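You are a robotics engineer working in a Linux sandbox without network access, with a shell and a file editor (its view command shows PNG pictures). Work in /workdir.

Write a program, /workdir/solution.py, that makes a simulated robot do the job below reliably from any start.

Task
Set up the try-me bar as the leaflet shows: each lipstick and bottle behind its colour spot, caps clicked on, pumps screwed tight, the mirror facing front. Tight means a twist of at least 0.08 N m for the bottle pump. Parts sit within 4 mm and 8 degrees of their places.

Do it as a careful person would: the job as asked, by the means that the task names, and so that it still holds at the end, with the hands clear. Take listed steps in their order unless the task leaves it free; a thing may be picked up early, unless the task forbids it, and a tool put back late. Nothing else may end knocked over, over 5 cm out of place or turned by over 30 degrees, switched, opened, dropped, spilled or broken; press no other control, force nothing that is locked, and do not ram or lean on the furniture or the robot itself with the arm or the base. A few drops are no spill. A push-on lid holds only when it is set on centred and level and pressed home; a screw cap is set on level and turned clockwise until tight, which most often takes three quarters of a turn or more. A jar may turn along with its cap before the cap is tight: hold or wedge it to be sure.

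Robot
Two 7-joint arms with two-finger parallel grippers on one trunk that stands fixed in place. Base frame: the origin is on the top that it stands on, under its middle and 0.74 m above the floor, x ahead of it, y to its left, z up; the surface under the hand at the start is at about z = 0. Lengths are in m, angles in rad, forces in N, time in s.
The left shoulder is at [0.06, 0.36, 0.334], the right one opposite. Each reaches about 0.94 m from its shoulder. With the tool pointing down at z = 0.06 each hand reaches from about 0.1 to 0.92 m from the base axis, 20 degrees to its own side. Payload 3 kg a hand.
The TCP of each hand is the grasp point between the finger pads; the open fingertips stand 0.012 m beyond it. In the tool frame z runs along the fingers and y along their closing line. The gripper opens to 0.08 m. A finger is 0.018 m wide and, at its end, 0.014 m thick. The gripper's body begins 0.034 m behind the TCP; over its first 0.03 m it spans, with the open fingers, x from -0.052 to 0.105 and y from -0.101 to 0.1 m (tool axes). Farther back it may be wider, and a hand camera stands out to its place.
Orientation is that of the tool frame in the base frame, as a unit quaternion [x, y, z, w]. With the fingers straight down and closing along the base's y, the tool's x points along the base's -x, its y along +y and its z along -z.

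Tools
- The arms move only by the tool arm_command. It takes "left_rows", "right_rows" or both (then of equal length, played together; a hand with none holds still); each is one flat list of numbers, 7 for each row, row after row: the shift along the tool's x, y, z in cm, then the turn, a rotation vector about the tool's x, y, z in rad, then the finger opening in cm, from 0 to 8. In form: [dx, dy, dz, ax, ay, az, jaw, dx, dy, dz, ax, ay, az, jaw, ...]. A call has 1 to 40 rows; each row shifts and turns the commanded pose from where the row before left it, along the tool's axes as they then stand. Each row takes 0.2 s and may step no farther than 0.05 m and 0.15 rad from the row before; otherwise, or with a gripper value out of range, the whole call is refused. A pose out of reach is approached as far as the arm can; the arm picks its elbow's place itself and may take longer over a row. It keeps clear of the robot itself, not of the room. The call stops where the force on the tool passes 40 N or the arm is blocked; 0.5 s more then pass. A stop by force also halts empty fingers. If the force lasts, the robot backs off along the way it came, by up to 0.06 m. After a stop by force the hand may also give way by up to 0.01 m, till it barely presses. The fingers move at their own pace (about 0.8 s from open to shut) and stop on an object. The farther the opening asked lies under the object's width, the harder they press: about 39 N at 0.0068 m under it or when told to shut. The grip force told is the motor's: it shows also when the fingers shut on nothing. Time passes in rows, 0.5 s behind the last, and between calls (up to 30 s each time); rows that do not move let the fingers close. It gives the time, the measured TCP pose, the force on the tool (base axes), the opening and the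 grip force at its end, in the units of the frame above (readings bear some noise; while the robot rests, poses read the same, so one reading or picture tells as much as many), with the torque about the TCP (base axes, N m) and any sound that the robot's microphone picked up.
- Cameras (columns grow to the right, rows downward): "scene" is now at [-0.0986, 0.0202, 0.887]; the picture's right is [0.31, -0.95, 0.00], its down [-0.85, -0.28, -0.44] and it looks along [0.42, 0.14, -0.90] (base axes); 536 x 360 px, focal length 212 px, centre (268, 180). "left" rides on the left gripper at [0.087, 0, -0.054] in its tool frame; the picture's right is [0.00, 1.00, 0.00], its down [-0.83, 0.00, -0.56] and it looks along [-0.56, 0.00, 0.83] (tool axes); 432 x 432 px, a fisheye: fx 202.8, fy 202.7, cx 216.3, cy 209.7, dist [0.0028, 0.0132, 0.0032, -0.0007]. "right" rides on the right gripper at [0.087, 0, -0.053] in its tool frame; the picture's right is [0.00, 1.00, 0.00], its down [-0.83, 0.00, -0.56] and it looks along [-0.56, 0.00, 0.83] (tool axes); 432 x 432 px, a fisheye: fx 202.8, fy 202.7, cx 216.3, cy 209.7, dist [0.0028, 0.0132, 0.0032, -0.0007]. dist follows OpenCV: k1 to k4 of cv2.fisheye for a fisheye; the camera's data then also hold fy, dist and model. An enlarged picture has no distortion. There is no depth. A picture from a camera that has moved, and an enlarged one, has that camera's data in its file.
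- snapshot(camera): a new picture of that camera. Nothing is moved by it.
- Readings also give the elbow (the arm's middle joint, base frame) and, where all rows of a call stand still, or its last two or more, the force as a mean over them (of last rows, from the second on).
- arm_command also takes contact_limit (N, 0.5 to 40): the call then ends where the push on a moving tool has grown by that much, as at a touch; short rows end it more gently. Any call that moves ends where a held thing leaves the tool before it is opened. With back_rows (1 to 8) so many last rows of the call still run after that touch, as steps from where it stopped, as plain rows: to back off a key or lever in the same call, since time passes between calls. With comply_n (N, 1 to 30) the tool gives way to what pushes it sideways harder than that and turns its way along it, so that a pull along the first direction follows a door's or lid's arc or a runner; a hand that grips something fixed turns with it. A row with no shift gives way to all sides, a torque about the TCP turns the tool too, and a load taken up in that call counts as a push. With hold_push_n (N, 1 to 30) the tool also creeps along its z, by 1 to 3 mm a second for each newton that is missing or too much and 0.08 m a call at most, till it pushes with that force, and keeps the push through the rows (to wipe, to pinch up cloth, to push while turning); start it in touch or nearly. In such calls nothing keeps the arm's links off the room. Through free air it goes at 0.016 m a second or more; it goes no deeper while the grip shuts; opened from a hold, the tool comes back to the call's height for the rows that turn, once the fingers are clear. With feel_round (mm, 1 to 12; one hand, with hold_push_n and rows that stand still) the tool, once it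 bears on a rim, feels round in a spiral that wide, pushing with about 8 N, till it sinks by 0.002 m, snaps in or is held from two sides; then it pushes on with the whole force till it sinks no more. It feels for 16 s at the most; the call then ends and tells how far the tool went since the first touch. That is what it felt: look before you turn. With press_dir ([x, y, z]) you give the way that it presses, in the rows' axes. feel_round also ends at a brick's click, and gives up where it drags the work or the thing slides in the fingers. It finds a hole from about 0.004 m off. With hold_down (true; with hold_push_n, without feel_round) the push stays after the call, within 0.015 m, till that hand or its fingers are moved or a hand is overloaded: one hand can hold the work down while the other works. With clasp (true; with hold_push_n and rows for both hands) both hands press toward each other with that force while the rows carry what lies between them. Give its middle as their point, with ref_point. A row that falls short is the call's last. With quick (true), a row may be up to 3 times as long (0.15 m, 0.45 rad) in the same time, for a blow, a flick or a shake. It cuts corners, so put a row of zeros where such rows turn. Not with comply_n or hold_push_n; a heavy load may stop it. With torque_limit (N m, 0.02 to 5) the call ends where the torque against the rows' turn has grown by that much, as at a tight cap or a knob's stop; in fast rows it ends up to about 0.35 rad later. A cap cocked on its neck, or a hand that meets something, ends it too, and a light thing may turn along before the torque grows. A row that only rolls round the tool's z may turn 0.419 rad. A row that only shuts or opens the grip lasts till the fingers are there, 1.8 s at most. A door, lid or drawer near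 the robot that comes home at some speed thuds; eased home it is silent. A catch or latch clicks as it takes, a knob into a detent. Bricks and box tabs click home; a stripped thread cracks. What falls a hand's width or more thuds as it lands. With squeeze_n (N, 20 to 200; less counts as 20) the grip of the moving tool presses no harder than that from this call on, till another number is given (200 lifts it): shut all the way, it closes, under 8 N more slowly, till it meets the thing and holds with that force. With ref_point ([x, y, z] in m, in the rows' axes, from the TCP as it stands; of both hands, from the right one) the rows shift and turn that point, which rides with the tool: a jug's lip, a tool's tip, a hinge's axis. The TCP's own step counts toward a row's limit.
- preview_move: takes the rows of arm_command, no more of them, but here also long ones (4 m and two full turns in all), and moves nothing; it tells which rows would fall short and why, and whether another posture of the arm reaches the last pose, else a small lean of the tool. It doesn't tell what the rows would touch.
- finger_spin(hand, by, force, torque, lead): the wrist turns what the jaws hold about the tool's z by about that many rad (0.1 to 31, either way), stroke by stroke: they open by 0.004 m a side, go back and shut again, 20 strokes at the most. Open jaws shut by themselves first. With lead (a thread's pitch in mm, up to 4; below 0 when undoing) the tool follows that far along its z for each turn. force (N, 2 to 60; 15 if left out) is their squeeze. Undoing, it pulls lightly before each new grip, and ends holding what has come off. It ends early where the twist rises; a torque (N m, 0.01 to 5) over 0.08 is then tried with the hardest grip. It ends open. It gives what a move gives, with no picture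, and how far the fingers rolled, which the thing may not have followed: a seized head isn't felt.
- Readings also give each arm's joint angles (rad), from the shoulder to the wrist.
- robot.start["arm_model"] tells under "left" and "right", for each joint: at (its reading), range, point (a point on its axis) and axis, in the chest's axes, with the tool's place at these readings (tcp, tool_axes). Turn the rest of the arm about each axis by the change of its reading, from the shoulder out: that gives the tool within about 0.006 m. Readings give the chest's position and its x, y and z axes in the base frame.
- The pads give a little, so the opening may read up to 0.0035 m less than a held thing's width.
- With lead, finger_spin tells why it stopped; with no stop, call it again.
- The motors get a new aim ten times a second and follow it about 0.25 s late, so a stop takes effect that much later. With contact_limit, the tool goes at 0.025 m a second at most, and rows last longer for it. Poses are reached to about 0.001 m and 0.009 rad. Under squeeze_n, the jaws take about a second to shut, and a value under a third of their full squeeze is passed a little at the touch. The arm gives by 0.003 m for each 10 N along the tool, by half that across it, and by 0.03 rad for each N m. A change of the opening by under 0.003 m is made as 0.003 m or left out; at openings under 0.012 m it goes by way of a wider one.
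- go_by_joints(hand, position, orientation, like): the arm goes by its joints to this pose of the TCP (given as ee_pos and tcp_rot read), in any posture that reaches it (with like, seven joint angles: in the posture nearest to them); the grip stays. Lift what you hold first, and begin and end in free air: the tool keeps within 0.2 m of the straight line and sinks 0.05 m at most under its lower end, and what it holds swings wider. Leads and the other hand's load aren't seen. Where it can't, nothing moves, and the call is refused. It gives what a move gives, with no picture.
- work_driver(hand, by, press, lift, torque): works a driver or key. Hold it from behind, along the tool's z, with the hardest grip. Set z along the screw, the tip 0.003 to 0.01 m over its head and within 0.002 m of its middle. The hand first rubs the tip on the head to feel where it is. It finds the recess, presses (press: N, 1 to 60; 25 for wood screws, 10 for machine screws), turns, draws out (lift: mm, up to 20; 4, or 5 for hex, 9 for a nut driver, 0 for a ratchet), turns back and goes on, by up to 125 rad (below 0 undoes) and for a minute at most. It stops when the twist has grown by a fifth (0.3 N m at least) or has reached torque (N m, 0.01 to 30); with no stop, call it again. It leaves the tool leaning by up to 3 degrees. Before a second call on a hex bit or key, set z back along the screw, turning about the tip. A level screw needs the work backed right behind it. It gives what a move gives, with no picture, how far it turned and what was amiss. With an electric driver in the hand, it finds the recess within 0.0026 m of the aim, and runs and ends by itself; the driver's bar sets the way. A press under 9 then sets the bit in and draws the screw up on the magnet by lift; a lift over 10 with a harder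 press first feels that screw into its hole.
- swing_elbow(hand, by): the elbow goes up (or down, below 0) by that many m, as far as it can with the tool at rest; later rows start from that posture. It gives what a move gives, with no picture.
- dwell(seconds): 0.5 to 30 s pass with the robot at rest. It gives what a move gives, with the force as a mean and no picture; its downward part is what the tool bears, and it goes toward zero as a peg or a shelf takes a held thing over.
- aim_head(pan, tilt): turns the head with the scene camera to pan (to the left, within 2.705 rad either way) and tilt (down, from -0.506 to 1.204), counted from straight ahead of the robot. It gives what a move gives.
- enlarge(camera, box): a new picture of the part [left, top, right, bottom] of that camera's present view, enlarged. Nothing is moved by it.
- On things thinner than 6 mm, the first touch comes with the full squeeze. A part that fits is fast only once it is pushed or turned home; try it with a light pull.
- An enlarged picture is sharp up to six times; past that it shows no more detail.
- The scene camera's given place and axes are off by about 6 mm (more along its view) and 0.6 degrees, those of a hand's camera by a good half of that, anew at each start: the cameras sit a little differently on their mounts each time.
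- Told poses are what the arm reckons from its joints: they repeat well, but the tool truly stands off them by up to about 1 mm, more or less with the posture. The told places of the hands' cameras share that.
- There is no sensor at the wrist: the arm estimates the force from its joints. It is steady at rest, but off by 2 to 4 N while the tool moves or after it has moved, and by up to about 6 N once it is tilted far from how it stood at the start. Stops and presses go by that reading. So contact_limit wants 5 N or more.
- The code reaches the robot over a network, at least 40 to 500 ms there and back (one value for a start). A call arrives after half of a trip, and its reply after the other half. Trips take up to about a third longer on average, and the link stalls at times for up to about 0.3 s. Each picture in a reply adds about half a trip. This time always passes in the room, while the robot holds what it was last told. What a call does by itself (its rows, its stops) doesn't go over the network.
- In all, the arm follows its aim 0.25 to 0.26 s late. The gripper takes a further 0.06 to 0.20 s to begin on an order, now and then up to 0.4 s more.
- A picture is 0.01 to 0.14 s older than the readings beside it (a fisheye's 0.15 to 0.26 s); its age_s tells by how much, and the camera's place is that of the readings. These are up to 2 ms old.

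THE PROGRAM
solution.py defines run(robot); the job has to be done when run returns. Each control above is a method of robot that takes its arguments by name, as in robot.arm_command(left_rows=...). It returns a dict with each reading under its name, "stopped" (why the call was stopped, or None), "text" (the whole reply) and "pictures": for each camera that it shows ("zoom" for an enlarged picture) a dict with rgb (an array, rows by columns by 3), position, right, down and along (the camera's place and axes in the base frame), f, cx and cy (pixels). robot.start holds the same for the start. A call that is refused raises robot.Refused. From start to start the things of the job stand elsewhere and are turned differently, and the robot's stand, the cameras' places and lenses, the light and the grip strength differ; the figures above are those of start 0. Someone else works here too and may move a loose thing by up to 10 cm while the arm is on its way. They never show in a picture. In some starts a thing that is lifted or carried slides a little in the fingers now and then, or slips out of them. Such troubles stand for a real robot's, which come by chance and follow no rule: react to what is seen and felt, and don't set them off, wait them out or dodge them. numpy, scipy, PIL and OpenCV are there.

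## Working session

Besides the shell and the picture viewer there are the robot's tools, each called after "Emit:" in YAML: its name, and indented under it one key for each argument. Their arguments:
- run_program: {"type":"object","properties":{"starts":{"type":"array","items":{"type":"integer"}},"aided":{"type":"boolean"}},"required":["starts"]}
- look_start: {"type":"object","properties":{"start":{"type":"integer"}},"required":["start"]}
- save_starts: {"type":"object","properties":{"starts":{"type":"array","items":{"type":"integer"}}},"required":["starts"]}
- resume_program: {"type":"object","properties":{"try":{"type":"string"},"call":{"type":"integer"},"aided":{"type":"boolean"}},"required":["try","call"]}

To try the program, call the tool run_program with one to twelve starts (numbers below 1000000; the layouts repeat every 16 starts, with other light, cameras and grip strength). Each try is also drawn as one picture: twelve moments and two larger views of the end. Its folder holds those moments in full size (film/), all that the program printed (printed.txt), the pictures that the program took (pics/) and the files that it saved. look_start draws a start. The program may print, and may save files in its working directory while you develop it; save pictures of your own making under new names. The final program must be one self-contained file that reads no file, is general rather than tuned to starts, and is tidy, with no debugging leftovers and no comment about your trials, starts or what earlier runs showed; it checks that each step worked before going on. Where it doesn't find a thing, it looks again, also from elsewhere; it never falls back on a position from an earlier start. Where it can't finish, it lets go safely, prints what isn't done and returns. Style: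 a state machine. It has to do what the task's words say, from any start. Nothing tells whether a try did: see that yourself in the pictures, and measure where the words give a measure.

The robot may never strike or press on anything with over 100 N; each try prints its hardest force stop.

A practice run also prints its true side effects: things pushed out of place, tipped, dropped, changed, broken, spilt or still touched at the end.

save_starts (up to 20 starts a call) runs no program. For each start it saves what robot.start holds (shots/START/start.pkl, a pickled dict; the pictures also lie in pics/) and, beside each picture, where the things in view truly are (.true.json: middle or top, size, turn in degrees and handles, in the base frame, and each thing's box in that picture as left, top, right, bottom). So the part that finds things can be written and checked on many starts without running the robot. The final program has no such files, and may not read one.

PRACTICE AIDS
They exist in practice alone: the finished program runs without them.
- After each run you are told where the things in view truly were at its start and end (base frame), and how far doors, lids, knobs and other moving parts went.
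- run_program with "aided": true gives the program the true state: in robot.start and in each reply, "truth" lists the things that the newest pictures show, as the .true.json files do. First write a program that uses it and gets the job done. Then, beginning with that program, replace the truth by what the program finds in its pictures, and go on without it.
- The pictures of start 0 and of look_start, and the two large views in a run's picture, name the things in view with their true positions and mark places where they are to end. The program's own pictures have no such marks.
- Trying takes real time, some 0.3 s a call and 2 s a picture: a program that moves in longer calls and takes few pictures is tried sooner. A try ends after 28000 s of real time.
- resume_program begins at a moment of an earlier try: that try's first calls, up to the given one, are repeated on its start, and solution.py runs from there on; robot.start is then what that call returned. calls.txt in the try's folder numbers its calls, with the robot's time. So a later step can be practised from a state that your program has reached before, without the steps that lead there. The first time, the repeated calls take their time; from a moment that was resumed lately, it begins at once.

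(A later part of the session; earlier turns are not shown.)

Emit:
run_program:
  starts: [0,3,5,6,7,9,10,11,12,13,14,15]
  aided: true

```text
start 0: the program ran to its end; ended at 1567 s after 760 calls; force stops 0; side effects: none; picture: runs/021_start0/film.png
truly, at the start (base frame, m): try-me bar middle [0.369, 0.036, 0.016], turned -95.0 degrees; ruby tester lipstick middle [0.454, 0.269, 0.035], turned -114.0 degrees; coral tester lipstick middle [0.334, 0.216, 0.035], turned -17.0 degrees; petal tester lipstick middle [0.386, 0.258, 0.035], turned -124.0 degrees; plum tester lipstick middle [0.253, 0.235, 0.035], turned -99.0 degrees; buff tester bottle middle [0.543, -0.147, 0.037], turned -104.0 degrees; pecan tester bottle middle [0.318, -0.178, 0.037], turned 139.0 degrees; tester mirror middle [0.416, 0.469, 0.067], turned -95.0 degrees; swab pot middle [0.607, -0.157, 0.039], turned 51.0 degrees; bottle pump middle [0.185, -0.155, 0.052], turned -52.0 degrees; bottle pump middle [0.224, -0.206, 0.052], turned -52.0 degrees; mirror rest middle [0.413, 0.469, 0.011], turned -95.0 degrees; try-me bar leaflet middle [0.589, 0.127, 0.133], turned -90.0 degrees; broad security case middle [0.445, -0.39, 0.038], turned -86.0 degrees
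truly, at the end (base frame, m): try-me bar middle [0.369, 0.036, 0.016], turned -95.0 degrees; ruby tester lipstick middle [0.35, 0.137, 0.051], turned -95.0 degrees; coral tester lipstick middle [0.344, 0.072, 0.051], turned 85.0 degrees; petal tester lipstick middle [0.338, 0.006, 0.051], turned 175.0 degrees; plum tester lipstick middle [0.332, -0.06, 0.051], turned 85.0 degrees; buff tester bottle middle [0.418, 0.145, 0.047], turned 177.0 degrees; pecan tester bottle middle [0.413, 0.079, 0.047], turned -95.0 degrees; tester mirror middle [0.416, -0.004, 0.073], turned -95.0 degrees; swab pot middle [0.399, -0.079, 0.051], turned -13.0 degrees; lipstick cap middle [0.338, 0.006, 0.073], turned 131.0 degrees; lipstick cap middle [0.344, 0.072, 0.073], turned 62.0 degrees; lipstick cap middle [0.332, -0.06, 0.073], turned 74.0 degrees; lipstick cap middle [0.35, 0.137, 0.073], turned -54.0 degrees; bottle pump middle [0.413, 0.079, 0.074], turned 175.0 degrees; bottle pump middle [0.418, 0.145, 0.068], turned 27.0 degrees
choose: the pump is not in sight, or not in reach
choose: the pump is not in sight, or not in reach
choose: the pump is not in sight, or not in reach
Not done: pump of the pecan bottle

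start 3: the program ran to its end; ended at 1345 s after 668 calls; force stops 0; side effects: none; picture: runs/021_start3/film.png
truly, at the start (base frame, m): try-me bar middle [0.35, 0.051, 0.016], turned -87.0 degrees; ruby tester lipstick middle [0.242, 0.251, 0.035], turned -95.0 degrees; coral tester lipstick middle [0.2, 0.199, 0.035], turned -167.0 degrees; petal tester lipstick middle [0.291, 0.26, 0.035], turned 40.0 degrees; plum tester lipstick middle [0.274, 0.346, 0.035], turned -51.0 degrees; buff tester bottle middle [0.35, -0.312, 0.037], turned -110.0 degrees; pecan tester bottle middle [0.359, -0.145, 0.037], turned -80.0 degrees; tester mirror middle [0.392, 0.463, 0.067], turned -94.0 degrees; swab pot middle [0.545, -0.166, 0.039], turned 125.0 degrees; lipstick cap middle [0.216, 0.109, 0.021], turned 92.0 degrees; lipstick cap middle [0.183, 0.039, 0.021], turned 67.0 degrees; lipstick cap middle [0.203, -0.005, 0.021], turned 87.0 degrees; bottle pump middle [0.274, -0.15, 0.052], turned -87.0 degrees; bottle pump middle [0.278, -0.214, 0.052], turned -87.0 degrees; try-me bar leaflet middle [0.566, 0.129, 0.133], turned -88.0 degrees; mirror rest middle [0.389, 0.463, 0.011], turned -94.0 degrees
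truly, at the end (base frame, m): try-me bar middle [0.35, 0.051, 0.016], turned -87.0 degrees; ruby tester lipstick middle [0.317, 0.148, 0.051], turned -177.0 degrees; coral tester lipstick middle [0.32, 0.083, 0.051], turned 93.0 degrees; petal tester lipstick middle [0.324, 0.017, 0.051], turned 3.0 degrees; plum tester lipstick middle [0.327, -0.05, 0.051], turned 93.0 degrees; buff tester bottle middle [0.384, 0.164, 0.047], turned -86.0 degrees; pecan tester bottle middle [0.387, 0.099, 0.047], turned 94.0 degrees; tester mirror middle [0.403, 0.017, 0.073], turned -87.0 degrees; swab pot middle [0.395, -0.06, 0.051], turned 68.0 degrees; lipstick cap middle [0.317, 0.148, 0.073], turned 32.0 degrees; lipstick cap middle [0.324, 0.017, 0.073], turned 92.0 degrees; lipstick cap middle [0.32, 0.083, 0.073], turned -128.0 degrees; lipstick cap middle [0.327, -0.05, 0.073], turned -47.0 degrees; bottle pump middle [0.384, 0.164, 0.068], turned 154.0 degrees; bottle pump middle [0.387, 0.099, 0.068], turned 158.0 degrees
The try-me bar is set up.

start 5: the program ran to its end; ended at 1795 s after 922 calls; force stops 0; side effects: none; picture: runs/021_start5/film.png
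truly, at the start (base frame, m): try-me bar middle [0.325, 0.063, 0.016], turned -95.0 degrees; ruby tester lipstick middle [0.363, 0.247, 0.035], turned -75.0 degrees; coral tester lipstick middle [0.217, 0.28, 0.035], turned -103.0 degrees; petal tester lipstick middle [0.443, 0.16, 0.035], turned -85.0 degrees; plum tester lipstick middle [0.292, 0.387, 0.035], turned -81.0 degrees; buff tester bottle middle [0.326, -0.249, 0.037], turned -112.0 degrees; pecan tester bottle middle [0.292, -0.184, 0.037], turned -55.0 degrees; tester mirror middle [0.467, 0.358, 0.067], turned -76.0 degrees; swab pot middle [0.404, -0.149, 0.039], turned 164.0 degrees; lipstick cap middle [0.17, 0.221, 0.021], turned 7.0 degrees; lipstick cap middle [0.196, 0.171, 0.021], turned 125.0 degrees; lipstick cap middle [0.158, 0.082, 0.021], turned 72.0 degrees; bottle pump middle [0.171, -0.152, 0.052], turned -53.0 degrees; bottle pump middle [0.209, -0.203, 0.052], turned -53.0 degrees; try-me bar leaflet middle [0.581, 0.058, 0.133], turned -87.0 degrees; mirror rest middle [0.464, 0.357, 0.011], turned -76.0 degrees
truly, at the end (base frame, m): try-me bar middle [0.325, 0.063, 0.016], turned -95.0 degrees; ruby tester lipstick middle [0.306, 0.164, 0.051], turned -5.0 degrees; coral tester lipstick middle [0.3, 0.099, 0.051], turned -5.0 degrees; petal tester lipstick middle [0.294, 0.033, 0.051], turned -95.0 degrees; plum tester lipstick middle [0.287, -0.033, 0.051], turned 175.0 degrees; buff tester bottle middle [0.375, 0.171, 0.047], turned -94.0 degrees; pecan tester bottle middle [0.369, 0.105, 0.047], turned -4.0 degrees; tester mirror middle [0.373, 0.023, 0.073], turned -95.0 degrees; swab pot middle [0.411, -0.203, 0.018], turned -172.0 degrees; lipstick cap middle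 [0.3, 0.099, 0.073], turned -100.0 degrees; lipstick cap middle [0.294, 0.033, 0.073], turned -3.0 degrees; lipstick cap middle [0.287, -0.033, 0.073], turned -96.0 degrees; lipstick cap middle [0.306, 0.164, 0.073], turned -46.0 degrees; bottle pump middle [0.375, 0.171, 0.068], turned 176.0 degrees; bottle pump middle [0.369, 0.105, 0.068], turned 26.0 degrees; shipping label middle [0.17, 0.74, 0.075], turned -90.0 degrees
carry: the right hand has lost what it held
choose: the swab pot is not in sight, or not in reach
choose: the swab pot is not in sight, or not in reach
choose: the swab pot is not in sight, or not in reach
carry: the left hand has lost what it held
Not done: swab pot

start 6: the program ran to its end; ended at 1670 s after 942 calls; force stops 0; side effects: none; picture: runs/021_start6/film.png
truly, at the start (base frame, m): try-me bar middle [0.382, 0.073, 0.016], turned -78.0 degrees; ruby tester lipstick middle [0.482, 0.341, 0.035], turned -90.0 degrees; coral tester lipstick middle [0.302, 0.306, 0.035], turned -103.0 degrees; petal tester lipstick middle [0.355, 0.327, 0.035], turned -107.0 degrees; plum tester lipstick middle [0.229, 0.253, 0.035], turned -43.0 degrees; buff tester bottle middle [0.438, -0.183, 0.037], turned -11.0 degrees; pecan tester bottle middle [0.437, -0.122, 0.037], turned -82.0 degrees; tester mirror middle [0.393, 0.485, 0.067], turned -57.0 degrees; swab pot middle [0.556, -0.183, 0.039], turned 88.0 degrees; lipstick cap middle [0.193, 0.102, 0.021], turned 28.0 degrees; lipstick cap middle [0.216, 0.177, 0.021], turned 35.0 degrees; lipstick cap middle [0.238, 0.028, 0.021], turned 73.0 degrees; lipstick cap middle [0.146, 0.08, 0.021], turned -89.0 degrees; bottle pump middle [0.357, -0.185, 0.052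], turned -96.0 degrees; bottle pump middle [0.35, -0.248, 0.052], turned -96.0 degrees; try-me bar leaflet middle [0.642, 0.122, 0.133], turned -90.0 degrees
truly, at the end (base frame, m): try-me bar middle [0.382, 0.073, 0.016], turned -78.0 degrees; ruby tester lipstick middle [0.333, 0.164, 0.051], turned -78.0 degrees; coral tester lipstick middle [0.348, 0.099, 0.051], turned 102.0 degrees; petal tester lipstick middle [0.362, 0.036, 0.051], turned 102.0 degrees; plum tester lipstick middle [0.376, -0.029, 0.051], turned -168.0 degrees; buff tester bottle middle [0.527, -0.165, 0.018], turned -173.0 degrees; pecan tester bottle middle [0.411, 0.127, 0.047], turned -167.0 degrees; tester mirror middle [0.44, 0.05, 0.073], turned -78.0 degrees; swab pot middle [0.444, -0.028, 0.051], turned 65.0 degrees; lipstick cap middle [0.362, 0.036, 0.073], turned 43.0 degrees; lipstick cap middle [0.376, -0.029, 0.073], turned 45.0 degrees; lipstick cap middle [0.348, 0.099, 0.073], turned 88.0 degrees; lipstick cap middle [0.333, 0.164, 0.073], turned -152.0 degrees; bottle pump middle [0.411, 0.127, 0.068], turned 179.0 degrees; bottle pump middle [0.35, -0.248, 0.052], turned -96.0 degrees
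carry: the left hand has lost what it held
reach: the buff bottle is not where it should be
choose: the buff bottle is not in sight, or not in reach
choose: the buff bottle is not in sight, or not in reach
choose: the buff bottle is not in sight, or not in reach
carry: the right hand has lost what it held
reach: the cap is not where it should be
Not done: buff bottle, pump of the buff bottle

start 7: the program ran to its end; ended at 1576 s after 794 calls; force stops 0; side effects: none; picture: runs/021_start7/film.png
truly, at the start (base frame, m): try-me bar middle [0.36, -0.033, 0.016], turned -93.0 degrees; ruby tester lipstick middle [0.444, 0.254, 0.035], turned -82.0 degrees; coral tester lipstick middle [0.197, 0.046, 0.035], turned -88.0 degrees; petal tester lipstick middle [0.323, 0.151, 0.035], turned -119.0 degrees; plum tester lipstick middle [0.233, 0.241, 0.035], turned -39.0 degrees; buff tester bottle middle [0.41, -0.38, 0.037], turned -107.0 degrees; pecan tester bottle middle [0.415, -0.242, 0.037], turned -67.0 degrees; tester mirror middle [0.36, 0.324, 0.067], turned -113.0 degrees; swab pot middle [0.536, -0.282, 0.039], turned 107.0 degrees; lipstick cap middle [0.247, 0.054, 0.021], turned -89.0 degrees; lipstick cap middle [0.229, -0.031, 0.021], turned 72.0 degrees; lipstick cap middle [0.316, -0.223, 0.021], turned 68.0 degrees; lipstick cap middle [0.167, -0.128, 0.021], turned 70.0 degrees; bottle pump middle [0.332, -0.325, 0.052], turned -112.0 degrees; bottle pump middle [0.307, -0.384, 0.052], turned -112.0 degrees; try-me bar leaflet middle [0.582, -0.016, 0.133], turned -90.0 degrees
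truly, at the end (base frame, m): try-me bar middle [0.36, -0.033, 0.016], turned -93.0 degrees; ruby tester lipstick middle [0.338, 0.067, 0.051], turned -3.0 degrees; coral tester lipstick middle [0.334, 0.001, 0.051], turned 87.0 degrees; petal tester lipstick middle [0.33, -0.064, 0.051], turned -93.0 degrees; plum tester lipstick middle [0.278, 0.234, 0.01], turned -8.0 degrees; buff tester bottle middle [0.406, 0.077, 0.047], turned 177.0 degrees; pecan tester bottle middle [0.403, 0.011, 0.047], turned -92.0 degrees; tester mirror middle [0.408, -0.072, 0.073], turned -93.0 degrees; swab pot middle [0.394, -0.147, 0.051], turned 60.0 degrees; lipstick cap middle [0.338, 0.067, 0.073], turned -95.0 degrees; lipstick cap middle [0.33, -0.064, 0.073], turned 73.0 degrees; lipstick cap middle [0.334, 0.001, 0.073], turned 153.0 degrees; lipstick cap middle [0.167, -0.128, 0.021], turned 70.0 degrees; bottle pump middle [0.406, 0.077, 0.068], turned 154.0 degrees; bottle pump middle [0.403, 0.011, 0.068], turned -166.0 degrees
carry: the right hand has lost what it held
choose: the plum lipstick is not in sight, or not in reach
choose: the plum lipstick is not in sight, or not in reach
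choose: the plum lipstick is not in sight, or not in reach
Not done: plum lipstick, cap of the plum lipstick

start 9: the program ran to its end; ended at 1264 s after 665 calls; force stops 0; side effects: none; picture: runs/021_start9/film.png
truly, at the start (base frame, m): try-me bar middle [0.348, -0.021, 0.016], turned -112.0 degrees; ruby tester lipstick middle [0.463, 0.182, 0.035], turned -105.0 degrees; coral tester lipstick middle [0.188, 0.167, 0.035], turned -126.0 degrees; petal tester lipstick middle [0.301, 0.236, 0.035], turned 13.0 degrees; plum tester lipstick middle [0.364, 0.215, 0.035], turned -58.0 degrees; buff tester bottle middle [0.442, -0.337, 0.037], turned -131.0 degrees; pecan tester bottle middle [0.356, -0.251, 0.037], turned -74.0 degrees; tester mirror middle [0.375, 0.389, 0.067], turned -82.0 degrees; swab pot middle [0.45, -0.241, 0.039], turned 87.0 degrees; bottle pump middle [0.283, -0.265, 0.052], turned -93.0 degrees; bottle pump middle [0.28, -0.329, 0.052], turned -93.0 degrees; try-me bar leaflet middle [0.592, -0.046, 0.133], turned -90.0 degrees; broad security case middle [0.395, -0.44, 0.038], turned -86.0 degrees; mirror rest middle [0.371, 0.389, 0.011], turned -82.0 degrees; pump holder middle [0.282, -0.297, 0.028], turned -93.0 degrees
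truly, at the end (base frame, m): try-me bar middle [0.348, -0.021, 0.016], turned -112.0 degrees; ruby tester lipstick middle [0.358, 0.081, 0.051], turned 68.0 degrees; coral tester lipstick middle [0.334, 0.019, 0.051], turned 68.0 degrees; petal tester lipstick middle [0.31, -0.041, 0.051], turned 158.0 degrees; plum tester lipstick middle [0.286, -0.102, 0.051], turned -112.0 degrees; buff tester bottle middle [0.427, 0.068, 0.047], turned 160.0 degrees; pecan tester bottle middle [0.402, 0.007, 0.047], turned -110.0 degrees; tester mirror middle [0.384, -0.073, 0.073], turned -111.0 degrees; swab pot middle [0.344, -0.14, 0.051], turned 66.0 degrees; lipstick cap middle [0.286, -0.102, 0.073], turned -166.0 degrees; lipstick cap middle [0.334, 0.019, 0.073], turned -55.0 degrees; lipstick cap middle [0.358, 0.081, 0.073], turned -61.0 degrees; lipstick cap middle [0.31, -0.041, 0.073], turned -68.0 degrees; bottle pump middle [0.427, 0.068, 0.068], turned 11.0 degrees; bottle pump middle [0.402, 0.007, 0.068], turned 25.0 degrees
The try-me bar is set up.

start 10: the program ran to its end; ended at 1253 s after 704 calls; force stops 0; side effects: none; picture: runs/021_start10/film.png
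truly, at the start (base frame, m): try-me bar middle [0.357, 0.045, 0.016], turned -85.0 degrees; ruby tester lipstick middle [0.385, 0.309, 0.035], turned -37.0 degrees; coral tester lipstick middle [0.426, 0.302, 0.035], turned -175.0 degrees; petal tester lipstick middle [0.31, 0.247, 0.035], turned -80.0 degrees; plum tester lipstick middle [0.224, 0.338, 0.035], turned -109.0 degrees; buff tester bottle middle [0.437, -0.307, 0.037], turned -79.0 degrees; pecan tester bottle middle [0.431, -0.215, 0.037], turned -91.0 degrees; tester mirror middle [0.348, 0.471, 0.067], turned -74.0 degrees; swab pot middle [0.522, -0.199, 0.039], turned 108.0 degrees; lipstick cap middle [0.181, 0.102, 0.021], turned 80.0 degrees; lipstick cap middle [0.197, -0.036, 0.021], turned -32.0 degrees; lipstick cap middle [0.2, 0.038, 0.021], turned 70.0 degrees; lipstick cap middle [0.255, -0.146, 0.021], turned 86.0 degrees; bottle pump middle [0.342, -0.188, 0.052], turned -112.0 degrees; bottle pump middle [0.318, -0.247, 0.052], turned -112.0 degrees; try-me bar leaflet middle [0.57, 0.078, 0.133], turned -86.0 degrees
truly, at the end (base frame, m): try-me bar middle [0.357, 0.045, 0.016], turned -85.0 degrees; ruby tester lipstick middle [0.32, 0.141, 0.051], turned -85.0 degrees; coral tester lipstick middle [0.326, 0.076, 0.051], turned 5.0 degrees; petal tester lipstick middle [0.331, 0.01, 0.051], turned -85.0 degrees; plum tester lipstick middle [0.338, -0.056, 0.051], turned 96.0 degrees; buff tester bottle middle [0.387, 0.16, 0.047], turned -84.0 degrees; pecan tester bottle middle [0.393, 0.094, 0.047], turned 96.0 degrees; tester mirror middle [0.412, 0.015, 0.073], turned -84.0 degrees; swab pot middle [0.407, -0.063, 0.051], turned 83.0 degrees; lipstick cap middle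 [0.331, 0.01, 0.073], turned 68.0 degrees; lipstick cap middle [0.338, -0.056, 0.073], turned 180.0 degrees; lipstick cap middle [0.326, 0.076, 0.073], turned -64.0 degrees; lipstick cap middle [0.32, 0.141, 0.073], turned -73.0 degrees; bottle pump middle [0.393, 0.094, 0.068], turned 173.0 degrees; bottle pump middle [0.387, 0.16, 0.068], turned 141.0 degrees
choose: the ruby lipstick is not in sight, or not in reach
The try-me bar is set up.

start 11: the program ran to its end; ended at 1404 s after 680 calls; force stops 0; side effects: none; picture: runs/021_start11/film.png
truly, at the start (base frame, m): try-me bar middle [0.333, 0.006, 0.016], turned -94.0 degrees; ruby tester lipstick middle [0.419, 0.192, 0.035], turned -64.0 degrees; coral tester lipstick middle [0.253, 0.242, 0.035], turned -66.0 degrees; petal tester lipstick middle [0.351, 0.23, 0.035], turned -113.0 degrees; plum tester lipstick middle [0.183, 0.128, 0.035], turned -172.0 degrees; buff tester bottle middle [0.279, -0.22, 0.037], turned 85.0 degrees; pecan tester bottle middle [0.41, -0.184, 0.037], turned -107.0 degrees; tester mirror middle [0.285, 0.406, 0.067], turned -76.0 degrees; swab pot middle [0.455, -0.245, 0.039], turned -117.0 degrees; lipstick cap middle [0.221, 0.046, 0.021], turned 90.0 degrees; bottle pump middle [0.192, -0.18, 0.052], turned -108.0 degrees; bottle pump middle [0.172, -0.241, 0.052], turned -108.0 degrees; broad security case middle [0.395, -0.44, 0.038], turned -86.0 degrees; try-me bar leaflet middle [0.579, 0.052, 0.133], turned -90.0 degrees; slim security case middle [0.395, -0.545, 0.046], turned -98.0 degrees; tall security case middle [0.285, -0.46, 0.054], turned -84.0 degrees
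truly, at the end (base frame, m): try-me bar middle [0.333, 0.006, 0.016], turned -94.0 degrees; ruby tester lipstick middle [0.312, 0.107, 0.051], turned 86.0 degrees; coral tester lipstick middle [0.307, 0.041, 0.051], turned 86.0 degrees; petal tester lipstick middle [0.303, -0.025, 0.051], turned 86.0 degrees; plum tester lipstick middle [0.297, -0.091, 0.051], turned -4.0 degrees; buff tester bottle middle [0.381, 0.115, 0.047], turned 178.0 degrees; pecan tester bottle middle [0.376, 0.049, 0.047], turned 87.0 degrees; tester mirror middle [0.382, -0.034, 0.073], turned -94.0 degrees; swab pot middle [0.365, -0.109, 0.051], turned -121.0 degrees; lipstick cap middle [0.303, -0.025, 0.073], turned -93.0 degrees; lipstick cap middle [0.307, 0.041, 0.073], turned 84.0 degrees; lipstick cap middle [0.297, -0.091, 0.073], turned 72.0 degrees; lipstick cap middle [0.312, 0.107, 0.073], turned -67.0 degrees; bottle pump middle [0.381, 0.115, 0.068], turned 28.0 degrees; bottle pump middle [0.376, 0.049, 0.068], turned 12.0 degrees
The try-me bar is set up.

start 12: the program ran to its end; ended at 1177 s after 645 calls; force stops 0; side effects: none; picture: runs/021_start12/film.png
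truly, at the start (base frame, m): try-me bar middle [0.369, 0.055, 0.016], turned -85.0 degrees; ruby tester lipstick middle [0.464, 0.237, 0.035], turned -68.0 degrees; coral tester lipstick middle [0.246, 0.227, 0.035], turned -136.0 degrees; petal tester lipstick middle [0.401, 0.272, 0.035], turned -105.0 degrees; plum tester lipstick middle [0.299, 0.264, 0.035], turned -5.0 degrees; buff tester bottle middle [0.344, -0.186, 0.037], turned -101.0 degrees; pecan tester bottle middle [0.419, -0.188, 0.037], turned -89.0 degrees; tester mirror middle [0.477, 0.428, 0.067], turned -93.0 degrees; swab pot middle [0.574, -0.225, 0.039], turned 62.0 degrees; bottle pump middle [0.227, -0.137, 0.052], turned -109.0 degrees; bottle pump middle [0.206, -0.198, 0.052], turned -109.0 degrees; try-me bar leaflet middle [0.614, 0.063, 0.133], turned -84.0 degrees; mirror rest middle [0.474, 0.428, 0.011], turned -93.0 degrees; broad security case middle [0.445, -0.39, 0.038], turned -86.0 degrees
truly, at the end (base frame, m): try-me bar middle [0.369, 0.055, 0.016], turned -85.0 degrees; ruby tester lipstick middle [0.334, 0.151, 0.051], turned 95.0 degrees; coral tester lipstick middle [0.339, 0.085, 0.051], turned 95.0 degrees; petal tester lipstick middle [0.345, 0.02, 0.051], turned 5.0 degrees; plum tester lipstick middle [0.35, -0.045, 0.051], turned -176.0 degrees; buff tester bottle middle [0.4, 0.17, 0.047], turned -174.0 degrees; pecan tester bottle middle [0.405, 0.104, 0.047], turned -85.0 degrees; tester mirror middle [0.424, 0.023, 0.073], turned -85.0 degrees; swab pot middle [0.418, -0.054, 0.051], turned 36.0 degrees; lipstick cap middle [0.35, -0.045, 0.073], turned 117.0 degrees; lipstick cap middle [0.345, 0.02, 0.073], turned -28.0 degrees; lipstick cap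 middle [0.339, 0.085, 0.073], turned 154.0 degrees; lipstick cap middle [0.334, 0.151, 0.073], turned 35.0 degrees; bottle pump middle [0.4, 0.17, 0.068], turned 38.0 degrees; bottle pump middle [0.405, 0.104, 0.068], turned 141.0 degrees
The try-me bar is set up.

start 13: the program ran to its end; ended at 1452 s after 693 calls; force stops 0; side effects: none; picture: runs/021_start13/film.png
truly, at the start (base frame, m): try-me bar middle [0.305, 0.061, 0.016], turned -90.0 degrees; ruby tester lipstick middle [0.345, 0.367, 0.035], turned -94.0 degrees; coral tester lipstick middle [0.302, 0.312, 0.035], turned -129.0 degrees; petal tester lipstick middle [0.423, 0.26, 0.035], turned -86.0 degrees; plum tester lipstick middle [0.229, 0.271, 0.035], turned 61.0 degrees; buff tester bottle middle [0.36, -0.22, 0.037], turned -87.0 degrees; pecan tester bottle middle [0.427, -0.043, 0.037], turned -59.0 degrees; tester mirror middle [0.285, 0.478, 0.067], turned -80.0 degrees; swab pot middle [0.431, -0.157, 0.039], turned 110.0 degrees; lipstick cap middle [0.195, 0.194, 0.021], turned 75.0 degrees; lipstick cap middle [0.181, 0.085, 0.021], turned 75.0 degrees; lipstick cap middle [0.159, -0.009, 0.021], turned 70.0 degrees; bottle pump middle [0.259, -0.134, 0.052], turned -73.0 degrees; bottle pump middle [0.278, -0.196, 0.052], turned -73.0 degrees; try-me bar leaflet middle [0.588, 0.108, 0.133], turned -92.0 degrees; mirror rest middle [0.282, 0.477, 0.011], turned -80.0 degrees
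truly, at the end (base frame, m): try-me bar middle [0.305, 0.061, 0.016], turned -90.0 degrees; ruby tester lipstick middle [0.278, 0.16, 0.051], turned 180.0 degrees; coral tester lipstick middle [0.277, 0.093, 0.051], turned 0.0 degrees; petal tester lipstick middle [0.277, 0.027, 0.051], turned -90.0 degrees; plum tester lipstick middle [0.277, -0.038, 0.051], turned -90.0 degrees; buff tester bottle middle [0.345, 0.172, 0.047], turned -89.0 degrees; pecan tester bottle middle [0.345, 0.106, 0.047], turned -90.0 degrees; tester mirror middle [0.36, 0.024, 0.072], turned -90.0 degrees; swab pot middle [0.344, -0.052, 0.051], turned 111.0 degrees; lipstick cap middle [0.277, 0.027, 0.073], turned 0.0 degrees; lipstick cap middle [0.278, 0.16, 0.073], turned 75.0 degrees; lipstick cap middle [0.277, -0.038, 0.073], turned 71.0 degrees; lipstick cap middle [0.277, 0.093, 0.073], turned -69.0 degrees; bottle pump middle [0.345, 0.106, 0.068], turned 165.0 degrees; bottle pump middle [0.345, 0.172, 0.068], turned 167.0 degrees; shipping label middle [0.17, 0.74, 0.075], turned -90.0 degrees
The try-me bar is set up.

start 14: the program ran to its end; ended at 1338 s after 700 calls; force stops 0; side effects: none; picture: runs/021_start14/film.png
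truly, at the start (base frame, m): try-me bar middle [0.367, 0.017, 0.016], turned -92.0 degrees; ruby tester lipstick middle [0.386, 0.346, 0.035], turned -88.0 degrees; coral tester lipstick middle [0.275, 0.275, 0.035], turned -138.0 degrees; petal tester lipstick middle [0.302, 0.2, 0.035], turned 51.0 degrees; plum tester lipstick middle [0.38, 0.261, 0.035], turned 74.0 degrees; buff tester bottle middle [0.412, -0.261, 0.037], turned -90.0 degrees; pecan tester bottle middle [0.394, -0.172, 0.037], turned -86.0 degrees; tester mirror middle [0.426, 0.444, 0.067], turned -94.0 degrees; swab pot middle [0.523, -0.137, 0.039], turned -84.0 degrees; lipstick cap middle [0.246, 0.085, 0.021], turned 62.0 degrees; lipstick cap middle [0.247, 0.033, 0.021], turned 74.0 degrees; bottle pump middle [0.323, -0.178, 0.052], turned -108.0 degrees; bottle pump middle [0.303, -0.239, 0.052], turned -108.0 degrees; try-me bar leaflet middle [0.611, 0.114, 0.133], turned -94.0 degrees; broad security case middle [0.445, -0.39, 0.038], turned -86.0 degrees; pump holder middle [0.313, -0.208, 0.028], turned -108.0 degrees
truly, at the end (base frame, m): try-me bar middle [0.367, 0.017, 0.016], turned -92.0 degrees; ruby tester lipstick middle [0.342, 0.117, 0.051], turned -2.0 degrees; coral tester lipstick middle [0.34, 0.052, 0.051], turned 88.0 degrees; petal tester lipstick middle [0.339, -0.014, 0.051], turned -1.0 degrees; plum tester lipstick middle [0.337, -0.081, 0.051], turned -92.0 degrees; buff tester bottle middle [0.411, 0.128, 0.047], turned 90.0 degrees; pecan tester bottle middle [0.409, 0.062, 0.047], turned -90.0 degrees; tester mirror middle [0.419, -0.021, 0.073], turned -92.0 degrees; swab pot middle [0.404, -0.096, 0.051], turned 4.0 degrees; lipstick cap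 middle [0.34, 0.052, 0.073], turned 116.0 degrees; lipstick cap middle [0.337, -0.081, 0.073], turned 122.0 degrees; lipstick cap middle [0.342, 0.117, 0.073], turned 114.0 degrees; lipstick cap middle [0.339, -0.014, 0.073], turned -25.0 degrees; bottle pump middle [0.409, 0.062, 0.068], turned -15.0 degrees; bottle pump middle [0.411, 0.128, 0.068], turned 30.0 degrees
The try-me bar is set up.

start 15: the program ran to its end; ended at 1448 s after 674 calls; force stops 0; side effects: none; picture: runs/021_start15/film.png
truly, at the start (base frame, m): try-me bar middle [0.327, 0.017, 0.016], turned -92.0 degrees; ruby tester lipstick middle [0.358, 0.317, 0.035], turned -74.0 degrees; coral tester lipstick middle [0.201, 0.173, 0.035], turned -133.0 degrees; petal tester lipstick middle [0.325, 0.192, 0.035], turned -91.0 degrees; plum tester lipstick middle [0.222, 0.234, 0.035], turned -78.0 degrees; buff tester bottle middle [0.512, -0.255, 0.037], turned 33.0 degrees; pecan tester bottle middle [0.37, -0.201, 0.037], turned -50.0 degrees; tester mirror middle [0.281, 0.355, 0.067], turned -97.0 degrees; swab pot middle [0.41, -0.27, 0.039], turned 108.0 degrees; bottle pump middle [0.294, -0.194, 0.052], turned -95.0 degrees; bottle pump middle [0.289, -0.258, 0.052], turned -95.0 degrees; try-me bar leaflet middle [0.525, 0.07, 0.133], turned -87.0 degrees; pump holder middle [0.292, -0.226, 0.028], turned -95.0 degrees; broad security case middle [0.395, -0.44, 0.038], turned -86.0 degrees; tall security case middle [0.285, -0.46, 0.054], turned -84.0 degrees; slim security case middle [0.395, -0.545, 0.046], turned -98.0 degrees
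truly, at the end (base frame, m): try-me bar middle [0.327, 0.017, 0.016], turned -92.0 degrees; ruby tester lipstick middle [0.302, 0.117, 0.051], turned 88.0 degrees; coral tester lipstick middle [0.3, 0.052, 0.051], turned 178.0 degrees; petal tester lipstick middle [0.299, -0.014, 0.051], turned -2.0 degrees; plum tester lipstick middle [0.297, -0.08, 0.051], turned 179.0 degrees; buff tester bottle middle [0.37, 0.128, 0.047], turned 0.0 degrees; pecan tester bottle middle [0.369, 0.062, 0.047], turned 0.0 degrees; tester mirror middle [0.375, -0.02, 0.072], turned -92.0 degrees; swab pot middle [0.364, -0.096, 0.051], turned 92.0 degrees; lipstick cap middle [0.297, -0.08, 0.073], turned -24.0 degrees; lipstick cap middle [0.299, -0.014, 0.073], turned -161.0 degrees; lipstick cap middle [0.3, 0.052, 0.073], turned 84.0 degrees; lipstick cap middle [0.302, 0.117, 0.073], turned -34.0 degrees; bottle pump middle [0.37, 0.128, 0.068], turned 154.0 degrees; bottle pump middle [0.369, 0.062, 0.068], turned 152.0 degrees; shipping label middle [0.17, 0.64, 0.075], turned -90.0 degrees
The try-me bar is set up.
```

```bash
cd /workdir; ls; ls dev src runs | head -120; wc -l src/*.py dev/*.py
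```

```text
dev
mont.py
pics
runs
shots
solution.py
src
start0
v
dev:
base0.py
build.sh
c1.py
c2.py
c3.py
c4.py
c5.py
c6.py
c7.py
c8.py
c9.py
cal0.py
cal1.pkl
cal1.py
cal2.py
cal3.py
cal4.py
cal5.py
cal6.py
cl.py
data.py
dbg.py
dep.py
dims.py
dims2.py
e1.py
e2.py
e3.py
exp1.py
exp2.py
exp3.py
held.py
insp.py
kin.py
lay.py
log.py
old
pl.py
plan1.py
pres.py
rel.py
seats.py
show.py
sim.py
slide.py
sub.py
t1.py
tiles.py
util.py

runs:
002_start1
003_start1
004_start1
005_start1
006_start1
007_start1
008_start6
009_start6
010_start7
010_start8
011_start0
011_start10
011_start11
011_start13
011_start14
011_start15
011_start2
011_start4
011_start5
011_start7
011_start8
011_start9
012_start6
013_start6
014_start6
015_start0
015_start1
015_start6
016_start0
016_start1
016_start2
016_start3
016_start4
016_start5
017_start0
017_start5
018_start0
018_start1
018_start5
018_start7
018_start8
018_start9
019_start8
020_start5
021_start0
021_start10
021_start11
021_start12
021_start13
021_start14
021_start15
021_start3
021_start5
021_start6
021_start7
021_start9

src:
p1_geom.py
p2_view.py
p3_arm.py
p4_things.py
p5_find.py
p6_plan.py
p7_job.py
   196 src/p1_geom.py
   237 src/p2_view.py
   223 src/p3_arm.py
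    83 src/p4_things.py
   243 src/p5_find.py
   188 src/p6_plan.py
   444 src/p7_job.py
    47 dev/base0.py
    25 dev/c1.py
    19 dev/c2.py
    15 dev/c3.py
    33 dev/c4.py
    13 dev/c5.py
    27 dev/c6.py
    42 dev/c7.py
    10 dev/c8.py
    39 dev/c9.py
    54 dev/cal0.py
    17 dev/cal1.py
    15 dev/cal2.py
     8 dev/cal3.py
    19 dev/cal4.py
     8 dev/cal5.py
    14 dev/cal6.py
    11 dev/cl.py
    21 dev/data.py
    92 dev/dbg.py
    19 dev/dep.py
    49 dev/dims.py
    41 dev/dims2.py
    75 dev/e1.py
    36 dev/e2.py
    98 dev/e3.py
    44 dev/exp1.py
    32 dev/exp2.py
    45 dev/exp3.py
    15 dev/held.py
    20 dev/insp.py
    17 dev/kin.py
    20 dev/lay.py
    19 dev/log.py
    16 dev/pl.py
    39 dev/plan1.py
    46 dev/pres.py
    47 dev/rel.py
    17 dev/seats.py
    14 dev/show.py
    34 dev/sim.py
    23 dev/slide.py
     7 dev/sub.py
     8 dev/t1.py
    17 dev/tiles.py
    10 dev/util.py
  2951 total
```

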